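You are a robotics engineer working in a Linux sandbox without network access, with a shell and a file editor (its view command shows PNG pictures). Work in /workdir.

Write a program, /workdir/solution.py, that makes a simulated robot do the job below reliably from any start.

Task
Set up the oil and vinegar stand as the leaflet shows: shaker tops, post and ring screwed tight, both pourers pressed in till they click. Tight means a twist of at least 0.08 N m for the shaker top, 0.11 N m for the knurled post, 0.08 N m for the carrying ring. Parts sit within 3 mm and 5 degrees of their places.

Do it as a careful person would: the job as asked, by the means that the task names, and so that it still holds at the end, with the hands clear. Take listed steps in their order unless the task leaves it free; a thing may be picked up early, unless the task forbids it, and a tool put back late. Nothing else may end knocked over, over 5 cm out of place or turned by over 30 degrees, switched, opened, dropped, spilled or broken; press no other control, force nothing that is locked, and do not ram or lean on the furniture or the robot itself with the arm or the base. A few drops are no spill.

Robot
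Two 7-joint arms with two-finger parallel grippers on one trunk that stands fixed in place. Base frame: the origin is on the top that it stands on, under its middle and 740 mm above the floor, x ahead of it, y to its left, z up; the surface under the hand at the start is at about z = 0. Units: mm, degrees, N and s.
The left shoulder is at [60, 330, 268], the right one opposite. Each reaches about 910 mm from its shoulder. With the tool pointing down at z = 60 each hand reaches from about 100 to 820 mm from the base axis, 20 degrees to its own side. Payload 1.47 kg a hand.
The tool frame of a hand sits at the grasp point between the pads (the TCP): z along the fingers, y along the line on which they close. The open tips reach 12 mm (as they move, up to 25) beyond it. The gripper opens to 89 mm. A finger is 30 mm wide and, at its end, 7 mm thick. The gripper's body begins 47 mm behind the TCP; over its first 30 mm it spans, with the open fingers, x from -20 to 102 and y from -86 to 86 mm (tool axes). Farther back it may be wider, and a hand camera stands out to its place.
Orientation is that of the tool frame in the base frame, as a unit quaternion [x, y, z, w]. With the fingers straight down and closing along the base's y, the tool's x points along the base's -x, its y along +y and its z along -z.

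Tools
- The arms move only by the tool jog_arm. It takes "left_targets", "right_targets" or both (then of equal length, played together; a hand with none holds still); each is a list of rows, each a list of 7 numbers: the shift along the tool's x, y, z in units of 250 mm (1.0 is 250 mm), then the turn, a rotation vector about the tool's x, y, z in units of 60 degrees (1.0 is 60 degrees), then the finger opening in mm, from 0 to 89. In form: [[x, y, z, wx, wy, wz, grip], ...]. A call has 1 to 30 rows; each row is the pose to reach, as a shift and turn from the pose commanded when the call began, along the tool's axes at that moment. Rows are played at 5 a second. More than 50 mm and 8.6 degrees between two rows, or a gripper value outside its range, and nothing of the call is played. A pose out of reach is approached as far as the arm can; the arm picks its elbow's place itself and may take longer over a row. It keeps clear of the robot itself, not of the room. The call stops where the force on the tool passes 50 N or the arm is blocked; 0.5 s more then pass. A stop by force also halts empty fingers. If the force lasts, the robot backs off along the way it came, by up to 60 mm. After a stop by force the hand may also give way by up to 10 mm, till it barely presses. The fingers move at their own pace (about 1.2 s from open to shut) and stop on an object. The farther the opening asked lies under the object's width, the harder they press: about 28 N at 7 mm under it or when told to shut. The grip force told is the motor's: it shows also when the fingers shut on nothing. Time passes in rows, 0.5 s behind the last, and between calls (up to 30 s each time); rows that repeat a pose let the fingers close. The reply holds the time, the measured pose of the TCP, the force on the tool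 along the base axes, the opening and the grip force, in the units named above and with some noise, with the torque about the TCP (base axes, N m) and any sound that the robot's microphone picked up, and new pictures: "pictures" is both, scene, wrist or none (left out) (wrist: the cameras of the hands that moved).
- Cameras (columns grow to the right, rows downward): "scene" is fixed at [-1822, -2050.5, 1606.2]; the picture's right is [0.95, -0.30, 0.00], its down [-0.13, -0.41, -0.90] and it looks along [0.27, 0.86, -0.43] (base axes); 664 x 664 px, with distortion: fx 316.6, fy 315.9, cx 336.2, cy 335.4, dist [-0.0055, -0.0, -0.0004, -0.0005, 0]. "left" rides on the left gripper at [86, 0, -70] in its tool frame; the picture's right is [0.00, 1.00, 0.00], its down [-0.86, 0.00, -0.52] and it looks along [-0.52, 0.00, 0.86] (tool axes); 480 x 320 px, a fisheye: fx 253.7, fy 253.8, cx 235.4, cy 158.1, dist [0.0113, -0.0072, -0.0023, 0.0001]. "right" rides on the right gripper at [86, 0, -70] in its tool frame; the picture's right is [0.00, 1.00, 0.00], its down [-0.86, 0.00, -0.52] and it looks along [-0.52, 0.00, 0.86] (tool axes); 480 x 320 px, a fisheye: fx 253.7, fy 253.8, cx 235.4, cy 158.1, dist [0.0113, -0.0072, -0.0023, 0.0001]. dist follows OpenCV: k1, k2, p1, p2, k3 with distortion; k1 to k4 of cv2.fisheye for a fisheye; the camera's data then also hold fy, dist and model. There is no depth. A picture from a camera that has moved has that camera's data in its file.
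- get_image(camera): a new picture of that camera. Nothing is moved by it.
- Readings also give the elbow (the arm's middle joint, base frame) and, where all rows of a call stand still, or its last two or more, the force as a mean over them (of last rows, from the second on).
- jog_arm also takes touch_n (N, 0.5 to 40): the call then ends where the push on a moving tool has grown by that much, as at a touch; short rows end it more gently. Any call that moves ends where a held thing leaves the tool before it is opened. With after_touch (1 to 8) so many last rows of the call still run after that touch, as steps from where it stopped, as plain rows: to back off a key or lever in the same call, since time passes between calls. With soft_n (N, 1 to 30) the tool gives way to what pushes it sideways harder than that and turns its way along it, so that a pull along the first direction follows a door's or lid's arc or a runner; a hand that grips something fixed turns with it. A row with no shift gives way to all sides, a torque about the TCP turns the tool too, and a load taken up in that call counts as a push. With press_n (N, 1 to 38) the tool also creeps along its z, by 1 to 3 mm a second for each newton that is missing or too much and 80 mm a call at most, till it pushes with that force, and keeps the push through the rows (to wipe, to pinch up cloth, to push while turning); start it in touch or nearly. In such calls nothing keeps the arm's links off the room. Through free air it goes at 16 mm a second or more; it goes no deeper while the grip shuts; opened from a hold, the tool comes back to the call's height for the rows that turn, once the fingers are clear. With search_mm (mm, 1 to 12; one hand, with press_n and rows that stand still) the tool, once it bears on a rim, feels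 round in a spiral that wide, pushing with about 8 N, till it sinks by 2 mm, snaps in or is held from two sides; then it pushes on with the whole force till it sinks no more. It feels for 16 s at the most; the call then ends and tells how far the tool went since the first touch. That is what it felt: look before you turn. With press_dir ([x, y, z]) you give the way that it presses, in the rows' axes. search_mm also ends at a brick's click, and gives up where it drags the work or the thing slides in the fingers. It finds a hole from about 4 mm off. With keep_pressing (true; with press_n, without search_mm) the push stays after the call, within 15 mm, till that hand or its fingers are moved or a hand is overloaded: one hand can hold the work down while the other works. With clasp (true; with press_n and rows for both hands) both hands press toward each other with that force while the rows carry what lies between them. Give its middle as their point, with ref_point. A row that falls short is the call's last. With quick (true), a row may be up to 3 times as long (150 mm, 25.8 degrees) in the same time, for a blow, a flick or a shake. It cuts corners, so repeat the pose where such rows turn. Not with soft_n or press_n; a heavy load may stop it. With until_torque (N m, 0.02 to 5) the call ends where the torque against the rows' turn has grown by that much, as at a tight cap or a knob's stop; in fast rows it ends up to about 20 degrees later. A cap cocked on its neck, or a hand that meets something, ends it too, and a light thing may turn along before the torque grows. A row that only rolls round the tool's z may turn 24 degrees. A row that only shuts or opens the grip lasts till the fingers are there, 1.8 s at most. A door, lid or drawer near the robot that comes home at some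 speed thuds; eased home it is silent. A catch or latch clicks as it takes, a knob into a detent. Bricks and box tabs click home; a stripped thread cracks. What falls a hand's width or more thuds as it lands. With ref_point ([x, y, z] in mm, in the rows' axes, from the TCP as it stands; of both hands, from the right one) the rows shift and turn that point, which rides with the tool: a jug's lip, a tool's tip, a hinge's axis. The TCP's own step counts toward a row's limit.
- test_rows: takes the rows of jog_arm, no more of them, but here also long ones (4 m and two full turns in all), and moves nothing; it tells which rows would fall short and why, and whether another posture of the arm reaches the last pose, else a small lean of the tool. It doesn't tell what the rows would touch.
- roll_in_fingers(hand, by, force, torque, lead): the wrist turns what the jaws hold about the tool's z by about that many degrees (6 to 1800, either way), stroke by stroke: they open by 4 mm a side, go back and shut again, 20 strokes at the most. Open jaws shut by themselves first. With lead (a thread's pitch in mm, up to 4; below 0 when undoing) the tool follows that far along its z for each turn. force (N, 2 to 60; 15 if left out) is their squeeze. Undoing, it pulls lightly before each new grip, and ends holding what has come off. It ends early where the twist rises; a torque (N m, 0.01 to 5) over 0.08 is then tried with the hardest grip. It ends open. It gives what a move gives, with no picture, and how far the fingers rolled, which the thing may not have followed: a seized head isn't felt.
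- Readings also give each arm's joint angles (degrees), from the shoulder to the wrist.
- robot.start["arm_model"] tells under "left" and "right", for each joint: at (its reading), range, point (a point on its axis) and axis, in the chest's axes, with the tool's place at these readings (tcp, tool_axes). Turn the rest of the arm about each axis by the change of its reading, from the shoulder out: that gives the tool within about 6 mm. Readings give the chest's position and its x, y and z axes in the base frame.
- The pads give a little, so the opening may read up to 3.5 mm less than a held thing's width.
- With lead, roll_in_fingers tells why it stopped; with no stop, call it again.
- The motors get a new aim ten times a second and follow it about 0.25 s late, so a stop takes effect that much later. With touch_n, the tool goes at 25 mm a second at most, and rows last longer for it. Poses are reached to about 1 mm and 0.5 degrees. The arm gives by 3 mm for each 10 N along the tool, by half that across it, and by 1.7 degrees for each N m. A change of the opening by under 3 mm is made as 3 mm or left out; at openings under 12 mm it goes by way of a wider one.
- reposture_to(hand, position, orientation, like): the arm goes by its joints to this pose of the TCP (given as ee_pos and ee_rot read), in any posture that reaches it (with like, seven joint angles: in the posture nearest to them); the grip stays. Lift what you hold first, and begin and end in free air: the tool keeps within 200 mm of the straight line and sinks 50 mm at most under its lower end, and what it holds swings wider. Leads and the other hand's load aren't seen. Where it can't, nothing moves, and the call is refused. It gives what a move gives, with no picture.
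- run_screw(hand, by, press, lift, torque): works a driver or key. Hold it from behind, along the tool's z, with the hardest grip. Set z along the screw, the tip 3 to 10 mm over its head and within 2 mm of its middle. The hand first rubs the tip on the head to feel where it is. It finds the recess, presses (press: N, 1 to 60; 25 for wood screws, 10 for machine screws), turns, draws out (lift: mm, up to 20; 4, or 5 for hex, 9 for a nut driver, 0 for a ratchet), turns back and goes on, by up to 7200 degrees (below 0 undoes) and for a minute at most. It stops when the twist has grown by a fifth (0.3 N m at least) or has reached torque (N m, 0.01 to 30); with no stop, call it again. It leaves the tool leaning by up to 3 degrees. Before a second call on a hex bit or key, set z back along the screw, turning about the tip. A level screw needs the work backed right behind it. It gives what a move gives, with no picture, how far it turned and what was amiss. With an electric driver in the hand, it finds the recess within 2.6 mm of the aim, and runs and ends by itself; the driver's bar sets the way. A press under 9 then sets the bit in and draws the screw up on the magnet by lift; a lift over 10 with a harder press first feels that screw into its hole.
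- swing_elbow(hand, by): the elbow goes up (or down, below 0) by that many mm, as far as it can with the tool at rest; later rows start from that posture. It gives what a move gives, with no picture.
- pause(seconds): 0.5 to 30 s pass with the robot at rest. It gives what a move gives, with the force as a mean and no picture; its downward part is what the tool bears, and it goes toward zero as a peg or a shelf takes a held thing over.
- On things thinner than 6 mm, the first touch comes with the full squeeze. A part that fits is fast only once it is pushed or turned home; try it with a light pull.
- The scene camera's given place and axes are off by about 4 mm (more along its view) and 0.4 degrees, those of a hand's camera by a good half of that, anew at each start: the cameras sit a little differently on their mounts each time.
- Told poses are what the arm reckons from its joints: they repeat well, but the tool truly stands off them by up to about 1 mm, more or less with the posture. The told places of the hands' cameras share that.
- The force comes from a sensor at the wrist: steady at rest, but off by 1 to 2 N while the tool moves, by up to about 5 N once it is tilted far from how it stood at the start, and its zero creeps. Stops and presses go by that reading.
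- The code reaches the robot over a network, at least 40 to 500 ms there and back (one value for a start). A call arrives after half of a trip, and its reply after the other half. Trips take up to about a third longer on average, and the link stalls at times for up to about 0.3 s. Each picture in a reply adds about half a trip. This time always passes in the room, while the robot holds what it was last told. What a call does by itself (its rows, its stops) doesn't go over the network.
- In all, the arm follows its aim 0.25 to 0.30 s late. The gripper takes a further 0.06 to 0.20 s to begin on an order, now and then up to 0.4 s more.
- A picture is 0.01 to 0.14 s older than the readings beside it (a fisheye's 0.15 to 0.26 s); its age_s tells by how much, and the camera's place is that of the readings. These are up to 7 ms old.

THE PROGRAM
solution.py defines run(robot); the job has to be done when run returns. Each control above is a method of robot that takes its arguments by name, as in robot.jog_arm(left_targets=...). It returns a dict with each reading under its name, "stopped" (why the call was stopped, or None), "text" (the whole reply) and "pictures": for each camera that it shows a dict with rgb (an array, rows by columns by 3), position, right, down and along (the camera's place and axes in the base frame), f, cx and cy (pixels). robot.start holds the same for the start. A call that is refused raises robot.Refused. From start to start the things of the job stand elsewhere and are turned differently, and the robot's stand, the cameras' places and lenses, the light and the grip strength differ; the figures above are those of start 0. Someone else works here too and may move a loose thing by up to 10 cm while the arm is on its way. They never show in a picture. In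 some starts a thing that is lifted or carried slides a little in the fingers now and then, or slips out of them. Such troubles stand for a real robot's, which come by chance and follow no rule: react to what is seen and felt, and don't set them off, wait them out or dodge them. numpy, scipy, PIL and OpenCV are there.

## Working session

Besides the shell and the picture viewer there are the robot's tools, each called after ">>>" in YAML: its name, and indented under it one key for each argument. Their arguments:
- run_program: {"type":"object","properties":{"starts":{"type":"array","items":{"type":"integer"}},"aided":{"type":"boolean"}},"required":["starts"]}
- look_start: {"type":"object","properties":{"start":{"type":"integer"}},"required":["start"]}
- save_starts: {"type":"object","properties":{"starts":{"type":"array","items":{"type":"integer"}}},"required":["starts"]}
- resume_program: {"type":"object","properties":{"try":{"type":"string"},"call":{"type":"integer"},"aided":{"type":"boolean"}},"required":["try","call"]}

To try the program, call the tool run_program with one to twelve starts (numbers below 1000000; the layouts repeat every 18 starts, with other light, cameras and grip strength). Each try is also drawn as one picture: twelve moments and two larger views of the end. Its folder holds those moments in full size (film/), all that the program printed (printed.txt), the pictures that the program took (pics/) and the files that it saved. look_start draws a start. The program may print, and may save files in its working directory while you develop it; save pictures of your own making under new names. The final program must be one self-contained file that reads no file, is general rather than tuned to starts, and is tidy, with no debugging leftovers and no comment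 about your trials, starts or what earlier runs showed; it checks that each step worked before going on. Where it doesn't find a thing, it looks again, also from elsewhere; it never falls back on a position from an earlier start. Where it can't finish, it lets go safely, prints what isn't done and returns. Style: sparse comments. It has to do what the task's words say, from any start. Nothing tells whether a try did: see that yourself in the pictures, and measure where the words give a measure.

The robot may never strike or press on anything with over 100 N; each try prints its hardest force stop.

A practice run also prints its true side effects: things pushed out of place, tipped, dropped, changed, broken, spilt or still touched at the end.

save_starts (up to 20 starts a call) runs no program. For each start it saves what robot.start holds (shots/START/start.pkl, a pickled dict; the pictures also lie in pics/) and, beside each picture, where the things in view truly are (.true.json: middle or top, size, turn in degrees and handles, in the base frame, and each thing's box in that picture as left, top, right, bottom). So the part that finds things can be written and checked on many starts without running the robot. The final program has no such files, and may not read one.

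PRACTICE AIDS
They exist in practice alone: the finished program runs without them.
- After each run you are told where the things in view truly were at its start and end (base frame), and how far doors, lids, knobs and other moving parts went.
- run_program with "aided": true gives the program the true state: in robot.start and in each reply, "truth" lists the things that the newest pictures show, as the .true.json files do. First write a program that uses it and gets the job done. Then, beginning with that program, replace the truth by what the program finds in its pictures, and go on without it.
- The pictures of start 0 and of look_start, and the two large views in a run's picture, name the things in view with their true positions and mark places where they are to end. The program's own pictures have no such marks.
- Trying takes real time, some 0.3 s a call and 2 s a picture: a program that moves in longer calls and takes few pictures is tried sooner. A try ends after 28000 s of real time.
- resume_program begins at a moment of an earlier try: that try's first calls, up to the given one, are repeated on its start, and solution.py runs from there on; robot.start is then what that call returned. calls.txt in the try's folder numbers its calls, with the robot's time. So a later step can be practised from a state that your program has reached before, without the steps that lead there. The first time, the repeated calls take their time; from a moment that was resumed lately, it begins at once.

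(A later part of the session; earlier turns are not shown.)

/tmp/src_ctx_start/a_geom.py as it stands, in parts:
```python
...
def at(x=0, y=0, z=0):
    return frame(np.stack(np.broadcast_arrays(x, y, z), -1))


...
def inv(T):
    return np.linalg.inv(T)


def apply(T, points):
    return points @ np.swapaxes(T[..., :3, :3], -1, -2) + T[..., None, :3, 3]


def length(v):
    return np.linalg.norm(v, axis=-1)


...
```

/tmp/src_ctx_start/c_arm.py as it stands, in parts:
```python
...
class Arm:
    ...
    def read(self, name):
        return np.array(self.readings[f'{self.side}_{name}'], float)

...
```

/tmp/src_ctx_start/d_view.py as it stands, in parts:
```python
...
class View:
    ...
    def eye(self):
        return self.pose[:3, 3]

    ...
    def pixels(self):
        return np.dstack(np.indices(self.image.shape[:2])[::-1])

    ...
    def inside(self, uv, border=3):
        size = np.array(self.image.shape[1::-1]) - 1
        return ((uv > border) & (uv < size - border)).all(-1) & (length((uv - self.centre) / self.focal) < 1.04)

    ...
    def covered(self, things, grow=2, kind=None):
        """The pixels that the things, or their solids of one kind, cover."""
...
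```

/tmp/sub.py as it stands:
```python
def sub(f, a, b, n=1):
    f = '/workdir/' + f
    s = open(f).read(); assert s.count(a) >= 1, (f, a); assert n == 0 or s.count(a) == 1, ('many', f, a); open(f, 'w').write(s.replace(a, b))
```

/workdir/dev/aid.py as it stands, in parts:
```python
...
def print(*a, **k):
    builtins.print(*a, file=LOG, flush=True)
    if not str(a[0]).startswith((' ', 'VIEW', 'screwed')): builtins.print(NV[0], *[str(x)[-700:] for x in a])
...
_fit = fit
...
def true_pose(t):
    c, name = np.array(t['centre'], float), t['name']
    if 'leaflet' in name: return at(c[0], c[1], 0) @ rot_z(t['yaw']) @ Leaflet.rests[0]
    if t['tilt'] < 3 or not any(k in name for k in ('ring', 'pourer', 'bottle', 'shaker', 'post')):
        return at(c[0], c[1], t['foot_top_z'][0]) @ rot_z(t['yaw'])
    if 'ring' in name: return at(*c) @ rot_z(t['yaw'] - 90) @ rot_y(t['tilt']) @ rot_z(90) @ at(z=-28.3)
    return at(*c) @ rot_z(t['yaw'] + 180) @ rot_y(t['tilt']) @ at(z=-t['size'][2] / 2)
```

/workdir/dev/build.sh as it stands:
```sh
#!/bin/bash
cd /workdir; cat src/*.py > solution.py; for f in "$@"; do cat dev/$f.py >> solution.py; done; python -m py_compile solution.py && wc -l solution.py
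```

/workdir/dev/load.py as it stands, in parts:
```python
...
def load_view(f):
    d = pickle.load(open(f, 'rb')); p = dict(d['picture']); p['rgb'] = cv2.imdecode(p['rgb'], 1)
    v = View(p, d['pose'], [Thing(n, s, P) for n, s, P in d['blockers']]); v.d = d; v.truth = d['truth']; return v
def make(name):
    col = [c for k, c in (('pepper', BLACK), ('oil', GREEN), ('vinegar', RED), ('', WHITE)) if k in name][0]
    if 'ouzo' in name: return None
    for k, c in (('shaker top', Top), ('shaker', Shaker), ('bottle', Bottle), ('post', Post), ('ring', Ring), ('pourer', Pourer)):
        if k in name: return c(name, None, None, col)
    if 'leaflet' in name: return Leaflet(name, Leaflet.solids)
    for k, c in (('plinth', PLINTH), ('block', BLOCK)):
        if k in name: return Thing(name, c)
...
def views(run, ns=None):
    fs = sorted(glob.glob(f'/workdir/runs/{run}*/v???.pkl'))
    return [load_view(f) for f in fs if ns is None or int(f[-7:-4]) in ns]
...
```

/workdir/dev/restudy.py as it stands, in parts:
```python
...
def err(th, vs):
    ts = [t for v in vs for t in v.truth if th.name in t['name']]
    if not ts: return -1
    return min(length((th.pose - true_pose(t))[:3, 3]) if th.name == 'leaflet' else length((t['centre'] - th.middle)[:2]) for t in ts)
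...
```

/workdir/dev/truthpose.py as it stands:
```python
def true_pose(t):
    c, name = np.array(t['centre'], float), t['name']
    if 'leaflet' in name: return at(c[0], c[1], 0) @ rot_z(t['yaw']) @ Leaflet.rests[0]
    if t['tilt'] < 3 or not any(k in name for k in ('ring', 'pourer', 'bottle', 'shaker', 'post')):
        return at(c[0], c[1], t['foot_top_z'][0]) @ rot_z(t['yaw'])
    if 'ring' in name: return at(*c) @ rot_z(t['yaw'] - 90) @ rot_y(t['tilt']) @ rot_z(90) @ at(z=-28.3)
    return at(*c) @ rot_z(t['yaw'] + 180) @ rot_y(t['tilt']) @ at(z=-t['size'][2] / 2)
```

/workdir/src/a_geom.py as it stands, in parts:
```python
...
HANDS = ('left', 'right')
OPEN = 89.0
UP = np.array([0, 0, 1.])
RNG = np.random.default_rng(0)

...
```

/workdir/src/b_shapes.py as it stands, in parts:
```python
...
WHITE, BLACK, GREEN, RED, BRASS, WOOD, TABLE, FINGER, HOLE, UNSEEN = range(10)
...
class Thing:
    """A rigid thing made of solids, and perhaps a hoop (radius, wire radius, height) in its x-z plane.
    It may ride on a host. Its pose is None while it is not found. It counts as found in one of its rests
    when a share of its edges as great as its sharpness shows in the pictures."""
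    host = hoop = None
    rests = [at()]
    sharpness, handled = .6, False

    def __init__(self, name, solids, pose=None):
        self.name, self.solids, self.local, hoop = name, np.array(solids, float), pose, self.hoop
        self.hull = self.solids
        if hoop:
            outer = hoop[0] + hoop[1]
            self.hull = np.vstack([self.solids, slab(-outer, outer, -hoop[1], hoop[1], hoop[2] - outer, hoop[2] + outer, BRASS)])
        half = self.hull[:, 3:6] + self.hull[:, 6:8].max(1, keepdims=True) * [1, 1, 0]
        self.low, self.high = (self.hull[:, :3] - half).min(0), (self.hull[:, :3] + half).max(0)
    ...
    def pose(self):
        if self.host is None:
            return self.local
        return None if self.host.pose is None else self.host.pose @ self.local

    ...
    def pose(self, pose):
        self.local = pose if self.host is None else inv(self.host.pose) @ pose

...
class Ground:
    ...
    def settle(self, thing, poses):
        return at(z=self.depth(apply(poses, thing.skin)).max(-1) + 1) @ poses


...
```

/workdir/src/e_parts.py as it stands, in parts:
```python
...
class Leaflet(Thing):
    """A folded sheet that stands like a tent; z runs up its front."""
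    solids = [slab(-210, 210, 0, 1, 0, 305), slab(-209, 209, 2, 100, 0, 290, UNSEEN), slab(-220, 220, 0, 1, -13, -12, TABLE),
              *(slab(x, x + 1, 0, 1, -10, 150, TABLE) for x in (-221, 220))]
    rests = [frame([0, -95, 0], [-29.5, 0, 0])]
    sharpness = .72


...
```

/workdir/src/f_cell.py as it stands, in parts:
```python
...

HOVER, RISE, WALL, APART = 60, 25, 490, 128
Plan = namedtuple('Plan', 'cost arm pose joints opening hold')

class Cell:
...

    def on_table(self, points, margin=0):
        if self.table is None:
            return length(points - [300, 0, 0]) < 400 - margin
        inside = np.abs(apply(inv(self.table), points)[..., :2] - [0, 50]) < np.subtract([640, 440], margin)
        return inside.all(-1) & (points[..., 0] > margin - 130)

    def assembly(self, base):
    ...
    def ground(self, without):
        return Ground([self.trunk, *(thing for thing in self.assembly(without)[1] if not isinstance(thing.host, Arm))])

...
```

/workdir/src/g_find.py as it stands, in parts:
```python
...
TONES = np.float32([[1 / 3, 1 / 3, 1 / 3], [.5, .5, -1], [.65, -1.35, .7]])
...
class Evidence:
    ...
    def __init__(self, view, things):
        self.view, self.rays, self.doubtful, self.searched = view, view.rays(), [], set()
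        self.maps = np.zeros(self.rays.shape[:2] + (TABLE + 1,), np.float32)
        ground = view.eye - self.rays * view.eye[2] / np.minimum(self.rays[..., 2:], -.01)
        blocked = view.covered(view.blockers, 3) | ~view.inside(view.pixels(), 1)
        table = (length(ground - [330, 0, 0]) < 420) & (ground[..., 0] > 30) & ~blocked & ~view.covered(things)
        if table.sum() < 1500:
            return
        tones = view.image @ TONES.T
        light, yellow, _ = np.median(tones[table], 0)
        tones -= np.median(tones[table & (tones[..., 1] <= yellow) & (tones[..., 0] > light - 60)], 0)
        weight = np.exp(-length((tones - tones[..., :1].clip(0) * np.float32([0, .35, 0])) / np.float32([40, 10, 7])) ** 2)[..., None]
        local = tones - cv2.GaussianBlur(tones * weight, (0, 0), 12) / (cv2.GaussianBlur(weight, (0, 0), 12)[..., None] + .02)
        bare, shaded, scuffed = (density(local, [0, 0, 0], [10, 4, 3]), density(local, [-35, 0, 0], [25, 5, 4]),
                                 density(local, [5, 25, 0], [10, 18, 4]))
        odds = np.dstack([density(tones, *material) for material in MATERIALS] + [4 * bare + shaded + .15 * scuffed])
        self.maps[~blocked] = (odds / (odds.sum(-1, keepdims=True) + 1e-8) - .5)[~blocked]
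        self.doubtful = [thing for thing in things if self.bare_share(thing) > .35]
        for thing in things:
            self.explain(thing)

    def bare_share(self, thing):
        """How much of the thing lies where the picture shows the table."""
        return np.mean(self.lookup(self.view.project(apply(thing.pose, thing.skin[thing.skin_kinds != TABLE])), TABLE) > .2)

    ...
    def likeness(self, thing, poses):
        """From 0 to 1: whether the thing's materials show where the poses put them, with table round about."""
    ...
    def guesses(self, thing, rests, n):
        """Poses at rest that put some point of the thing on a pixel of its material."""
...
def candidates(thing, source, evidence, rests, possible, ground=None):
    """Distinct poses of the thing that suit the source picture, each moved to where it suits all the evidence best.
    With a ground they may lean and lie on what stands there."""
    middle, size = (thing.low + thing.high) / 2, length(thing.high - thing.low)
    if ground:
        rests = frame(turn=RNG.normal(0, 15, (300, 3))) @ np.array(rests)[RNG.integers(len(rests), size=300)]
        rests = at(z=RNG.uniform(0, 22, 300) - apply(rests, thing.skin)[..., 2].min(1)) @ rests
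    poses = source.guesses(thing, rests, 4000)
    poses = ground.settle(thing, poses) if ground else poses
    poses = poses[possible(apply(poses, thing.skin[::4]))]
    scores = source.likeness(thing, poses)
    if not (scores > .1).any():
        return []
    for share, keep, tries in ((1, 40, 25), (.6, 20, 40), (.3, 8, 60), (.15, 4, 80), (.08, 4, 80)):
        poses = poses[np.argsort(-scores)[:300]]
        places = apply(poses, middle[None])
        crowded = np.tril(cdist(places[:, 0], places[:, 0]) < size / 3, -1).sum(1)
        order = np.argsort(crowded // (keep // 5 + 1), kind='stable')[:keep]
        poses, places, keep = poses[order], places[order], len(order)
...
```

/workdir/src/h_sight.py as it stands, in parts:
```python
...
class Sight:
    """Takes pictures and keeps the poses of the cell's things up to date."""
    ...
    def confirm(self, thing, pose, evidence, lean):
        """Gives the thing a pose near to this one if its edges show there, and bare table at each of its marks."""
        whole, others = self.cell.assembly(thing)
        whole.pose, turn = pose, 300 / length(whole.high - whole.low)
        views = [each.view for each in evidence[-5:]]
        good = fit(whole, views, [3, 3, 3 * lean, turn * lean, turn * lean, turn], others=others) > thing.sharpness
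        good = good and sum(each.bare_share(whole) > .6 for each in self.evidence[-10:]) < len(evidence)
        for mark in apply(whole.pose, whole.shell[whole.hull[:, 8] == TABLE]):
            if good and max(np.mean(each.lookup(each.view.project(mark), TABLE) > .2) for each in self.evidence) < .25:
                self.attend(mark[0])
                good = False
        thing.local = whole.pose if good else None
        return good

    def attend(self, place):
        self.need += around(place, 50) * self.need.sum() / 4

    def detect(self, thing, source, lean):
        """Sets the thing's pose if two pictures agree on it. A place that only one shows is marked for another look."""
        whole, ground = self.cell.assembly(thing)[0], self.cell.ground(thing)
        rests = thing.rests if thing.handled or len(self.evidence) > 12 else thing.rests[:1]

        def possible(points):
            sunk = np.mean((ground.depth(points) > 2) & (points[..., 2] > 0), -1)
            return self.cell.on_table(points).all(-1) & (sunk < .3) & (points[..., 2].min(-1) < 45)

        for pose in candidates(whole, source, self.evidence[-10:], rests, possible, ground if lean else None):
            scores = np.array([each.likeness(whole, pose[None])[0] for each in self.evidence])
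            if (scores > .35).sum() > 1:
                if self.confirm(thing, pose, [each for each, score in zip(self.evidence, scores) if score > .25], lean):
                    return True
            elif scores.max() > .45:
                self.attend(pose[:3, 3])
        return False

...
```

View /tmp/m.png

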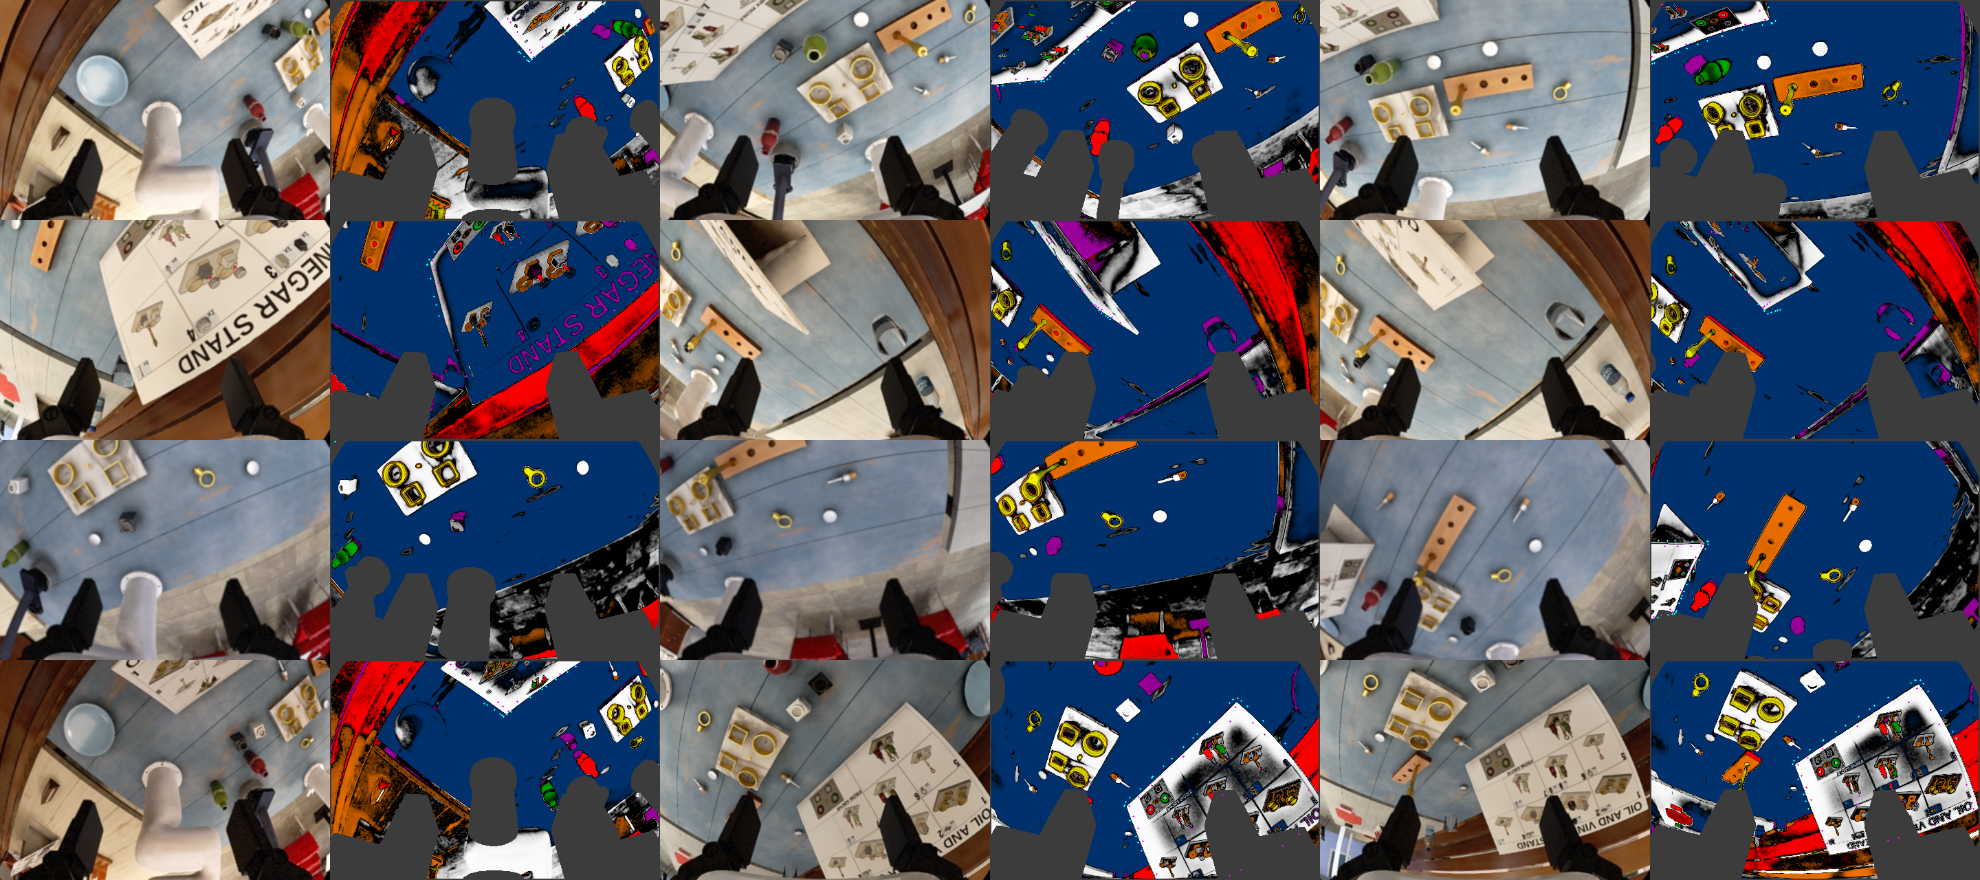

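```bash
cd /workdir && cat > /tmp/t.py <<'EOF'
import sys; sys.argv = ['x']; __name__ = 'x'
exec(open('/workdir/dev/restudy.py').read())
np.set_printoptions(precision=0)
H = np.zeros((2, 200, 120))
for folder in sorted(glob.glob('/workdir/runs/02[89]*') + glob.glob('/workdir/runs/030*')):
    vs = [load_view(f) for f in sorted(glob.glob(folder + '/v???.pkl'))[:8]]
    T = {}
    for v in vs:
        for t in v.truth:
            th = make(t['name'])
            if th: th.pose = true_pose(t); T.setdefault((t['name'], round(t['centre'][0] / 20)), th)
    L = [t for t in T.values() if t.name == 'leaflet']; P = [t for t in T.values() if 'plinth' in t.name]
    if not L or not P: continue
    A, B = [], []
    for view in vs:
        rays = view.rays(); ground = view.eye - rays * view.eye[2] / np.minimum(rays[..., 2:], -.01)
        blocked = view.covered(view.blockers, 3) | ~view.inside(view.pixels(), 1)
        table = (length(ground - [330, 0, 0]) < 420) & (ground[..., 0] > 30) & ~blocked
        if table.sum() < 1500: continue
        tones = view.image @ TONES.T
        light, yellow, _ = np.median(tones[table], 0)
        tones -= np.median(tones[table & (tones[..., 1] <= yellow) & (tones[..., 0] > light - 60)], 0)
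        tones = cv2.medianBlur(tones, 5)
        g = apply(inv(P[0].pose), ground); real = (np.abs(g[..., 0]) < 480) & (np.abs(g[..., 1] + 30) < 330) & ~blocked & ~view.covered(T.values(), 6)
        paper = view.covered(L, 0, WHITE) & ~blocked & ~view.covered([t for t in T.values() if t is not L[0]], 3)
        if (apply(inv(L[0].pose), view.eye[None])[0, 1] > -30): paper[:] = False
        A.append(tones[real]); B.append(tones[paper])
    A, B = np.vstack(A), np.vstack(B)
    for k, X in enumerate((A, B)): H[k] += np.histogram2d(X[:, 0], X[:, 1], [200, 120], [[-100, 100], [-40, 80]])[0] / max(len(X), 1)
    print(folder[-11:], 'table L', np.percentile(A[:, 0], [5, 95, 99]), 'Y', np.percentile(A[:, 1], [5, 50, 90, 97]), '| paper L', np.percentile(B[:, 0], [20, 50, 90]), 'Y', np.percentile(B[:, 1], [5, 20, 50, 90]))
im = np.dstack([H[0] / H[0].max(), 0 * H[0], H[1] / H[1].max()]) ** .3 * 255
im = cv2.resize(im.astype(np.uint8), None, fx=4, fy=4, interpolation=0); im[400] = 128; im[:, 160::40] = 80; cv2.imwrite('/tmp/m.png', im)
EOF
python /tmp/t.py
```

```text
028_start10 table L [-18.  20.  27.] Y [-5.  1.  7. 10.] | paper L [-5. 60. 72.] Y [ 9. 29. 30. 45.]
028_start11 table L [-16.  18.  25.] Y [-6. -0.  6.  9.] | paper L [20. 67. 75.] Y [20. 24. 26. 39.]
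028_start12 table L [-20.  29.  39.] Y [-6.  0.  6.  8.] | paper L [-9. 51. 65.] Y [ 3. 29. 31. 43.]
028_start13 table L [-20.  22.  29.] Y [-6.  0.  6.  9.] | paper L [ 1. 47. 54.] Y [24. 30. 32. 42.]
028_start14 table L [-17.  46.  62.] Y [-5.  1.  7. 11.] | paper L [25. 75. 81.] Y [12. 25. 27. 36.]
028_start15 table L [-22.  25.  34.] Y [-6.  1.  6. 10.] | paper L [-5. 58. 65.] Y [19. 30. 32. 42.]
/028_start4 table L [-17.  43.  54.] Y [-6. -0.  6.  9.] | paper L [12. 57. 69.] Y [22. 28. 30. 39.]
/028_start5 table L [-21.  35.  50.] Y [-5.  0.  6.  9.] | paper L [12. 62. 69.] Y [22. 27. 28. 41.]
/028_start6 table L [-23.  28.  37.] Y [-7.  0.  6.  9.] | paper L [-3. 47. 57.] Y [ 8. 27. 28. 41.]
/028_start7 table L [-22.  28.  34.] Y [-5.  1.  6.  9.] | paper L [-4. 49. 63.] Y [19. 25. 27. 41.]
/028_start8 table L [-19.  25.  36.] Y [-7.  0.  6.  9.] | paper L [-3. 57. 69.] Y [13. 27. 30. 42.]
/028_start9 table L [-18.  21.  26.] Y [-5.  1.  6.  8.] | paper L [-4. 43. 52.] Y [10. 18. 21. 42.]
029_start16 table L [-18.  17.  20.] Y [-4.  2.  8. 11.] | paper L [-23.  43.  66.] Y [ 6. 22. 28. 31.]
029_start17 table L [-18.  47.  56.] Y [-6.  0.  6. 10.] | paper L [-9. 54. 68.] Y [ 6. 23. 25. 43.]
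029_start23 table L [-17.  27.  34.] Y [-6. -0.  6.  9.] | paper L [21. 66. 74.] Y [22. 24. 25. 43.]
029_start24 table L [-16.  25.  30.] Y [-7. -0.  5.  8.] | paper L [ 1. 70. 77.] Y [21. 27. 29. 45.]
029_start27 table L [-13.  27.  35.] Y [-6.  0.  6.  9.] | paper L [ 4. 59. 68.] Y [22. 28. 31. 41.]
029_start30 table L [-15.  29.  37.] Y [-6. -0.  6.  8.] | paper L [ 4. 63. 71.] Y [13. 30. 31. 42.]
/030_start0 table L [-17.  24.  34.] Y [-5.  1.  7. 10.] | paper L [-5. 42. 57.] Y [12. 16. 19. 34.]
/030_start1 table L [-20.  50.  61.] Y [-5.  1.  7. 10.] | paper L [19. 68. 85.] Y [23. 25. 28. 43.]
/030_start2 table L [-21.  47.  63.] Y [-6.  1.  8. 12.] | paper L [ 4. 65. 75.] Y [18. 25. 28. 43.]
/030_start3 table L [-18.  18.  23.] Y [-6.  1.  7. 11.] | paper L [-2. 52. 60.] Y [24. 28. 30. 43.]
```

View /tmp/m.png

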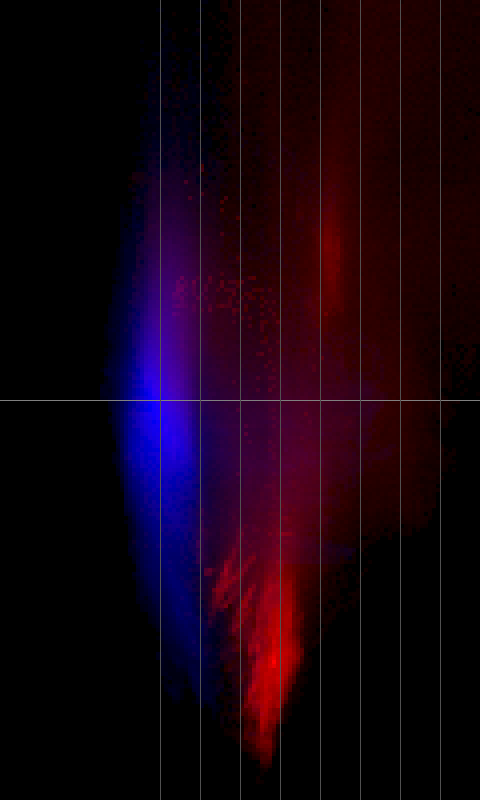

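```bash
cd /workdir && python - <<'EOF'
exec(open('/tmp/sub.py').read())
sub('src/g_find.py', '''        weight = np.exp(-length((tones - tones[..., :1].clip(0) * np.float32([0, .35, 0])) / np.float32([40, 10, 7])) ** 2)[..., None]
        local = tones - cv2.GaussianBlur(tones * weight, (0, 0), 12) / (cv2.GaussianBlur(weight, (0, 0), 12)[..., None] + .02)
''', '''        weight = np.exp(-length(tones / np.float32([50, 9, 7])) ** 2)
        sums = cv2.GaussianBlur(np.dstack([tones * weight[..., None], weight]), (0, 0), 12)
        local = tones - np.minimum(sums[..., :3] / (sums[..., 3:] + .02), np.float32([70, 9, 9]))
''')
EOF
dev/build.sh aid; (python dev/restudy.py 028 > /tmp/o1.txt &  python dev/restudy.py 029 030 > /tmp/o2.txt; wait); cat /tmp/o1.txt /tmp/o2.txt | sed 's/shaker top MISSING/TOP-/g; s/pourer MISSING/POU-/g' | grep -v start16
```

```text
1576 solution.py
028_start10 5 8s plinth@2:1 leaflet@5:2 block@2:2 bottle@2:2 bottle@2:5 shaker@5:1 shaker@2:2 post@4:2 ring@4:2 pourer@5:1 pourer@5:1 top@5:3 top@5:3
028_start11 6 5s plinth@2:1 leaflet@3:2 block@2:1 bottle@2:2 bottle@2:2 shaker@2:2 shaker@2:1 post@2:1 ring@2:2 pourer@2:4 pourer@3:2 top@3:1 top@6:1
028_start12 11 23s plinth@2:2 leaflet MISSING block@3:1 bottle@2:4 bottle@2:1 shaker@2:3 shaker@2:3 post@4:2 ring@4:2 pourer@5:2 pourer@7:3 top@7:4 TOP-
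028_start13 4 7s plinth@2:1 leaflet@4:2 block@3:2 bottle@2:1 bottle@2:2 shaker@2:3 shaker@2:2 post@3:2 ring@3:0 pourer@4:1 pourer@4:2 top@4:3 top@4:2
028_start14 11 18s plinth@2:3 leaflet MISSING block@7:5 bottle@2:1 bottle@2:2 shaker@2:0 shaker@2:2 post@7:2 ring@7:5 pourer@3:2 POU- TOP- TOP-
028_start15 10 7s plinth@2:1 leaflet@3:1 block@2:3 bottle@2:1 bottle@2:1 shaker@2:2 shaker@2:2 post@2:1 ring@10:2 pourer@3:2 pourer@7:4 top@7:3 top@7:2
028_start4 6 7s plinth@2:0 leaflet@3:3 block@3:1 bottle@2:1 bottle@2:2 shaker@2:1 shaker@2:2 post@3:2 ring@3:0 pourer@4:1 pourer@6:2 top@6:2 top@6:1
028_start5 11 9s plinth@2:2 leaflet@4:2 block@4:1 bottle@2:4 bottle@2:3 shaker@2:4 shaker@2:3 post@7:1 ring@10:2 pourer@4:3 POU- TOP- TOP-
028_start6 11 9s plinth@2:2 leaflet@6:2 block@3:1 bottle@2:1 bottle@2:1 shaker@2:4 shaker@2:2 post@4:1 ring@4:2 POU- POU- TOP- TOP-
028_start7 7 6s plinth@2:1 leaflet@7:2 block@2:5 bottle@2:2 bottle@2:1 shaker@2:2 shaker@2:2 post@2:2 ring@4:0 pourer@3:0 pourer@3:2 top@3:2 top@3:2
028_start8 6 6s plinth@2:1 leaflet@6:2 block@3:2 bottle@2:1 bottle@2:1 shaker@2:2 shaker@2:3 post@3:1 ring@3:2 pourer@4:3 pourer@4:2 top@4:2 top@6:2
028_start9 11 7s plinth@2:1 leaflet@3:2 block@4:2 bottle@3:2 bottle@2:1 shaker@2:2 shaker@3:6 post@6:2 ring@6:0 POU- POU- TOP- TOP-
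029_start17 5 9s plinth@2:3 leaflet@5:2 block@3:1 bottle@2:3 bottle@2:2 shaker@2:4 shaker@2:3 post@4:2 ring@4:2 pourer@3:2 pourer@4:4 top@4:3 top@5:3
029_start23 7 12s plinth@2:2 leaflet@7:3 block@4:1 bottle@2:2 bottle@2:5 shaker@2:4 shaker@2:2 post@4:5 ring@7:3 pourer@4:4 pourer@7:6 top@7:1 top@7:2
029_start24 6 8s plinth@2:1 leaflet@5:0 block@3:16!!! bottle@2:2 bottle@2:1 shaker@2:2 shaker@2:2 post@6:3 ring@6:1 pourer@4:4 pourer@4:1 top@4:3 top@4:3
029_start27 8 13s plinth@2:1 leaflet MISSING block@5:102!!! bottle@2:4 bottle@2:2 shaker@3:1 shaker@3:5 post@6:1 ring@6:1 pourer@5:2 pourer@8:4 top@8:3 top@8:2
029_start30 7 8s plinth@2:1 leaflet@4:2 block@4:2 bottle@2:2 bottle@2:1 shaker@3:2 shaker@2:2 post@4:2 ring@4:2 pourer@4:1 pourer@4:2 top@4:3 TOP-
030_start0 6 8s plinth@2:1 leaflet MISSING block@3:1 bottle@2:5 bottle@2:1 shaker@2:2 shaker@2:1 post@3:2 ring@3:2 pourer@2:3 pourer@3:1 top@3:3 top@3:3
030_start1 7 9s plinth@2:1 leaflet@3:1 block@5:2 bottle@2:2 bottle@2:1 shaker@2:3 shaker@2:2 post@6:1 ring@6:1 pourer@2:1 pourer@4:1 top@4:2 top@7:710!!!
030_start2 6 11s plinth@2:1 leaflet MISSING block@2:2 bottle@6:0 bottle@5:2 shaker@3:2 shaker@6:3 post@2:3 ring@4:2 pourer@3:1 pourer@3:3 top@3:2 top@3:1
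030_start3 11 12s plinth@2:2 leaflet@8:2 block@2:5 bottle@3:1 bottle@3:0 shaker@2:3 shaker@2:1 post@2:5 ring@2:5 pourer@2:3 pourer@11:0 top@11:1 top@11:2
```

```bash
cd /workdir && cat > /tmp/p1.py <<'EOF'
_conf = Sight.confirm; _fit = fit; LAST = [0]
def fit(*a, **k):
    LAST[0] = _fit(*a, **k); return LAST[0]
def confirm(self, thing, pose, evidence, lean):
    r = _conf(self, thing, pose, evidence, lean); keep = thing.local
    if thing.name in KEYS and (r or LAST[0] > .55):
        thing.local = keep if r else pose
        print('   conf', thing.name, len(self.evidence), r, round(LAST[0], 2), thing.middle, 'err', round(err(thing, ALL)), 'like', np.array([e.likeness(thing, thing.pose[None])[0] for e in self.evidence]), 'bare', np.array([e.bare_share(thing) for e in self.evidence]))
        thing.local = keep
    return r
Sight.confirm = confirm
_study = Sight.study
def study(self, view):
    _study(self, view)
    for th in self.cell.things:
        if th.name in KEYS and th.local is None and th.name != 'shaker top':
            P = true_pose([t for v in ALL for t in v.truth if th.name in t['name']][0]); print('   true', th.name, np.array([e.likeness(th, P[None])[0] for e in self.evidence]))
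Sight.study = study
KEYS = os.environ['KEYS'].split(','); ALL = views(sys.argv[1])[:14] if False else [load_view(f) for f in sorted(glob.glob(f'/workdir/runs/{sys.argv[1]}/v???.pkl'))[:14]]
EOF
(for r in 028_start12 028_start14 030_start0; do KEYS=leaflet PATCH=/tmp/p1.py python dev/restudy.py $r | tail -7 | cut -c1-220; done > /tmp/o1.txt & for r in 029_start27 030_start2; do KEYS=leaflet,block PATCH=/tmp/p1.py python dev/restudy.py $r | tail -12 | cut -c1-220; done > /tmp/o2.txt; wait); cat /tmp/o1.txt /tmp/o2.txt
```

```text
   conf leaflet 4 False 0.57 [529.37 141.41 102.45] err 17 like [0.33 0.38 0.53 0.43] bare [0.08 0.   0.15 0.08]
   true leaflet [0.42 0.36 0.64 0.48]
   conf leaflet 5 False 0.66 [535.15 141.59 102.45] err 3 like [0.44 0.31 0.63 0.49 0.36] bare [0. 0. 0. 0. 0.]
   true leaflet [0.42 0.36 0.64 0.48 0.32]
   true leaflet [0.42 0.36 0.64 0.48 0.32 0.43]
   conf leaflet 7 True 0.81 [535.73 140.76 102.45] err 4 like [0.45 0.36 0.65 0.5  0.35 0.48 0.54] bare [0. 0. 0. 0. 0. 0. 0.]
028_start12 11 16s plinth@2:2 leaflet@7:4 block@3:1 bottle@2:3 bottle@2:1 shaker@2:3 shaker@2:2 post@4:2 ring@4:2 pourer@4:2 pourer@6:3 top@6:4 shaker top MISSING
   true leaflet [0.   0.   0.38 0.41 0.   0.4  0.53 0.42]
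   true leaflet [0.   0.   0.38 0.41 0.   0.4  0.53 0.42 0.45]
   conf leaflet 10 False 0.91 [695.37  11.33 102.45] err 9 like [0.   0.16 0.46 0.41 0.   0.4  0.55 0.44 0.5  0.55] bare [0.   0.   0.08 0.   0.   0.   0.   0.   0.   0.  ]
   true leaflet [0.   0.   0.38 0.41 0.   0.4  0.53 0.42 0.45 0.55]
   conf leaflet 11 False 0.89 [695.58  13.34 102.45] err 9 like [0.   0.16 0.44 0.41 0.   0.4  0.54 0.43 0.51 0.56 0.53] bare [0. 0. 0. 0. 0. 0. 0. 0. 0. 0. 0.]
   true leaflet [0.   0.   0.38 0.41 0.   0.4  0.53 0.42 0.45 0.55 0.49]
028_start14 11 14s plinth@2:3 leaflet MISSING block@7:5 bottle@2:1 bottle@2:1 shaker@2:1 shaker@2:1 post@7:1 ring@7:2 pourer@3:2 pourer MISSING shaker top MISSING shaker top MISSING
   true leaflet [0. 0.]
   true leaflet [0.  0.  0.5]
   conf leaflet 4 False 0.92 [ 659.43 -147.87  102.45] err 5 like [0.   0.   0.5  0.46] bare [0. 0. 0. 0.]
   true leaflet [0.   0.   0.5  0.44]
   true leaflet [0.   0.   0.5  0.44 0.4 ]
   true leaflet [0.   0.   0.5  0.44 0.4  0.51]
030_start0 6 6s plinth@2:1 leaflet MISSING block@3:1 bottle@2:4 bottle@2:1 shaker@2:2 shaker@2:2 post@3:1 ring@3:1 pourer@2:3 pourer@3:1 top@3:3 top@3:3
   true block [0. 0.]
   true leaflet [0.43 0.13 0.  ]
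   true block [0. 0. 0.]
   true leaflet [0.43 0.13 0.   0.  ]
   true block [0.   0.   0.   0.15]
   true leaflet [0.43 0.13 0.   0.   0.  ]
   true block [0.   0.   0.   0.15 0.63]
   conf block 6 True 0.79 [ 551.85 -261.23   10.  ] err 1 like [0.   0.   0.   0.15 0.63 0.93] bare [0. 0. 0. 0. 0. 0.]
   true leaflet [0.43 0.13 0.   0.   0.   0.63]
   true leaflet [0.43 0.13 0.   0.   0.   0.63 0.55]
   true leaflet [0.43 0.13 0.   0.   0.   0.63 0.55 0.59]
029_start27 8 14s plinth@2:1 leaflet MISSING block@6:1 bottle@2:4 bottle@2:3 shaker@2:4 shaker@3:4 post@6:1 ring@6:1 pourer@5:2 pourer@8:4 top@8:3 top@8:2
   true leaflet [0.29]
   true block [0.77]
   conf block 2 True 0.84 [209.81 -99.56  10.  ] err 2 like [0.77 0.82] bare [0. 0.]
   true leaflet [0.29 0.39]
   true leaflet [0.29 0.39 0.51]
   conf leaflet 4 True 0.8 [ 516.36 -384.05  102.45] err 1 like [0.28 0.44 0.52 0.68] bare [0. 0. 0. 0.]
030_start2 6 9s plinth@2:2 leaflet@4:1 block@2:2 bottle@6:0 bottle@5:2 shaker@3:2 shaker@6:3 post@2:3 ring@4:2 pourer@3:1 pourer@3:4 top@3:2 top@3:2
```

```bash
cd /workdir && python - <<'EOF'
exec(open('/tmp/sub.py').read())
sub('src/h_sight.py', "                self.attend(mark[0])\n", "                self.attend(thing, whole.pose, mark[0])\n")
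sub('src/h_sight.py', '''    def attend(self, place):
''', '''    def attend(self, thing, pose, place):
        """Keeps a pose in mind for the next picture, and draws that toward the place."""
        thing.hunches = [pose, *thing.hunches[:2]]
''')
sub('src/h_sight.py', "self.attend(pose[:3, 3])", "self.attend(thing, pose, pose[:3, 3])")
sub('src/h_sight.py', "        for pose in candidates(whole, source, self.evidence[-10:], rests, possible, ground if lean else None):\n",
 "        hunches, thing.hunches = thing.hunches, []\n        for pose in [*candidates(whole, source, self.evidence[-10:], rests, possible, ground if lean else None), *hunches]:\n")
sub('src/h_sight.py', "self.cell.on_table(points).all(-1)", "self.cell.on_table(points, front=thing.front).all(-1)")
sub('src/f_cell.py', '''    def on_table(self, points, margin=0):
        if self.table is None:
            return length(points - [300, 0, 0]) < 400 - margin
        inside = np.abs(apply(inv(self.table), points)[..., :2] - [0, 50]) < np.subtract([640, 440], margin)
        return inside.all(-1) & (points[..., 0] > margin - 130)
''', '''    def on_table(self, points, margin=0, front=FRONT):
        if self.table is None:
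            return length(points - [300, 0, 0]) < 400 - margin
        x, y, _ = np.moveaxis(apply(inv(self.table), points), -1, 0)
        return np.min([640 - np.abs(x), y - front, WALL - y, points[..., 0] + 130], 0) > margin
''')
sub('src/f_cell.py', "HOVER, RISE, WALL, APART = 60, 25, 490, 128\n", "HOVER, RISE, APART = 60, 25, 128\n")
sub('src/a_geom.py', "OPEN = 89.0\n", "OPEN = 89.0\nFRONT, WALL = -390, 490  # the table's edges, from the middle of the stand\n")
sub('src/b_shapes.py', "    rests = [at()]\n    sharpness, handled = .6, False\n", "    rests, hunches = [at()], []\n    sharpness, handled, front = .6, False, FRONT\n")
sub('src/e_parts.py', '''stands like a tent; z runs''', '''stands like a tent behind the stand; z runs''')
sub('src/e_parts.py', "    sharpness = .72\n", "    sharpness, front = .72, 110\n")
sub('src/g_find.py', '''    poses = source.guesses(thing, rests, 4000)
    poses = ground.settle(thing, poses) if ground else poses
    poses = poses[possible(apply(poses, thing.skin[::4]))]
''', '''    poses = source.guesses(thing, rests, 16000)
    poses = ground.settle(thing, poses) if ground else poses
    poses = poses[possible(apply(poses, thing.skin[::4]))][:3000]
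''')
EOF
dev/build.sh aid; (python dev/restudy.py 028 > /tmp/o1.txt &  python dev/restudy.py 029 030 > /tmp/o2.txt; wait); cat /tmp/o1.txt /tmp/o2.txt | sed 's/shaker top MISSING/TOP-/g; s/pourer MISSING/POU-/g' | grep -v start16
```

```text
1580 solution.py
028_start10 5 7s plinth@2:1 leaflet@5:2 block@2:2 bottle@2:3 bottle@2:4 shaker@5:1 shaker@2:2 post@4:1 ring@4:2 pourer@5:1 pourer@5:1 top@5:3 top@5:3
028_start11 6 5s plinth@2:1 leaflet@3:2 block@2:5 bottle@2:2 bottle@2:4 shaker@2:2 shaker@2:2 post@2:2 ring@2:2 pourer@2:4 pourer@3:2 top@3:1 top@6:1
028_start12 11 10s plinth@2:2 leaflet@3:1 block@3:1 bottle@2:6 bottle@2:2 shaker@2:3 shaker@2:2 post@4:2 ring@4:3 pourer@4:2 pourer@4:3 top@4:4 TOP-
028_start13 4 5s plinth@2:1 leaflet@4:2 block@2:5 bottle@2:1 bottle@2:2 shaker@2:4 shaker@2:2 post@2:1 ring@2:1 pourer@4:1 pourer@4:2 top@4:3 top@4:2
028_start14 11 17s plinth@2:4 leaflet MISSING block@7:3 bottle@2:1 bottle@2:1 shaker@2:1 shaker@2:2 post@7:2 ring@7:2 pourer@3:1 POU- TOP- TOP-
028_start15 10 8s plinth@2:1 leaflet@3:2 block@2:2 bottle@2:1 bottle@2:1 shaker@2:2 shaker@2:3 post@2:1 ring@10:2 pourer@3:2 pourer@7:4 top@7:3 top@7:2
028_start4 6 6s plinth@2:1 leaflet@3:3 block@3:1 bottle@2:1 bottle@2:2 shaker@2:2 shaker@2:2 post@3:1 ring@3:0 pourer@4:1 pourer@6:2 top@6:2 top@6:1
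028_start5 11 9s plinth@2:2 leaflet@4:2 block@4:2 bottle@2:4 bottle@2:2 shaker@2:3 shaker@2:3 post@7:1 ring@10:2 pourer@4:3 POU- TOP- TOP-
028_start6 11 7s plinth@2:2 leaflet@3:1 block@3:3 bottle@2:1 bottle@2:1 shaker@2:5 shaker@2:3 post@4:1 ring@4:2 POU- POU- TOP- TOP-
028_start7 4 5s plinth@2:1 leaflet@4:1 block@2:5 bottle@2:3 bottle@2:1 shaker@2:2 shaker@2:2 post@2:2 ring@4:1 pourer@3:0 pourer@3:2 top@3:2 top@3:2
028_start8 6 4s plinth@2:1 leaflet@4:1 block@2:6 bottle@2:1 bottle@2:2 shaker@2:3 shaker@2:4 post@2:2 ring@2:1 pourer@4:2 pourer@4:3 top@4:2 top@6:2
028_start9 11 6s plinth@2:1 leaflet@3:2 block@4:2 bottle@3:3 bottle@2:1 shaker@2:1 shaker@3:6 post@6:1 ring@6:2 POU- POU- TOP- TOP-
029_start17 5 9s plinth@2:3 leaflet@4:1 block@3:1 bottle@2:4 bottle@2:3 shaker@2:3 shaker@2:3 post@4:2 ring@4:2 pourer@3:2 pourer@4:4 top@4:3 top@5:3
029_start23 7 10s plinth@2:2 leaflet@6:2 block@4:5 bottle@2:2 bottle@2:5 shaker@2:4 shaker@2:2 post@4:11!!! ring@7:2 pourer@4:4 pourer@7:6 top@7:1 top@7:2
029_start24 6 6s plinth@2:1 leaflet@3:1 block@2:5 bottle@2:2 bottle@2:0 shaker@2:2 shaker@2:2 post@6:3 ring@6:1 pourer@4:4 pourer@4:1 top@4:3 top@4:3
029_start27 8 10s plinth@2:1 leaflet@6:2 block@6:1 bottle@2:4 bottle@2:2 shaker@3:2 shaker@3:5 post@6:1 ring@6:1 pourer@5:2 pourer@8:4 top@8:3 top@8:2
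029_start30 7 8s plinth@2:2 leaflet@3:3 block@3:4 bottle@2:3 bottle@2:1 shaker@3:2 shaker@2:2 post@4:2 ring@4:2 pourer@4:0 pourer@4:2 top@4:2 TOP-
030_start0 6 8s plinth@2:1 leaflet MISSING block@3:1 bottle@2:5 bottle@2:1 shaker@2:2 shaker@2:2 post@3:1 ring@3:2 pourer@2:3 pourer@3:1 top@3:4 top@3:3
030_start1 5 6s plinth@2:1 leaflet@3:1 block@5:1 bottle@2:3 bottle@2:2 shaker@2:4 shaker@2:2 post@5:1 ring@5:1 pourer@2:1 pourer@4:1 top@4:2 top@4:15!!!
030_start2 6 8s plinth@2:2 leaflet@4:2 block@2:2 bottle@6:16!!! bottle@5:3 shaker@3:2 shaker@6:3 post@2:2 ring@4:2 pourer@3:1 pourer@3:3 top@3:1 top@3:1
030_start3 11 14s plinth@2:2 leaflet@8:2 block@9:2 bottle@3:1 bottle@3:0 shaker@2:3 shaker@2:3 post@9:4 ring@9:2 pourer@2:3 pourer@11:1 top@11:0 top@11:2
```

```bash
cd /workdir && ls && wc -l src/* solution.py && cat dev/build.sh && ls runs | tail -20
```

```text
__pycache__
dev
pics
runs
shots
solution.py
src
start0
    81 src/a_geom.py
   215 src/b_shapes.py
   179 src/c_arm.py
   135 src/d_view.py
    90 src/e_parts.py
   222 src/f_cell.py
   112 src/g_find.py
   193 src/h_sight.py
   270 src/j_job.py
  1580 solution.py
  3077 total
#!/bin/bash
cd /workdir; cat src/*.py > solution.py; for f in "$@"; do cat dev/$f.py >> solution.py; done; python -m py_compile solution.py && wc -l solution.py
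028_start13
028_start14
028_start15
028_start4
028_start5
028_start6
028_start7
028_start8
028_start9
029_start16
029_start17
029_start23
029_start24
029_start27
029_start30
030_start0
030_start1
030_start2
030_start3
031_start0
```

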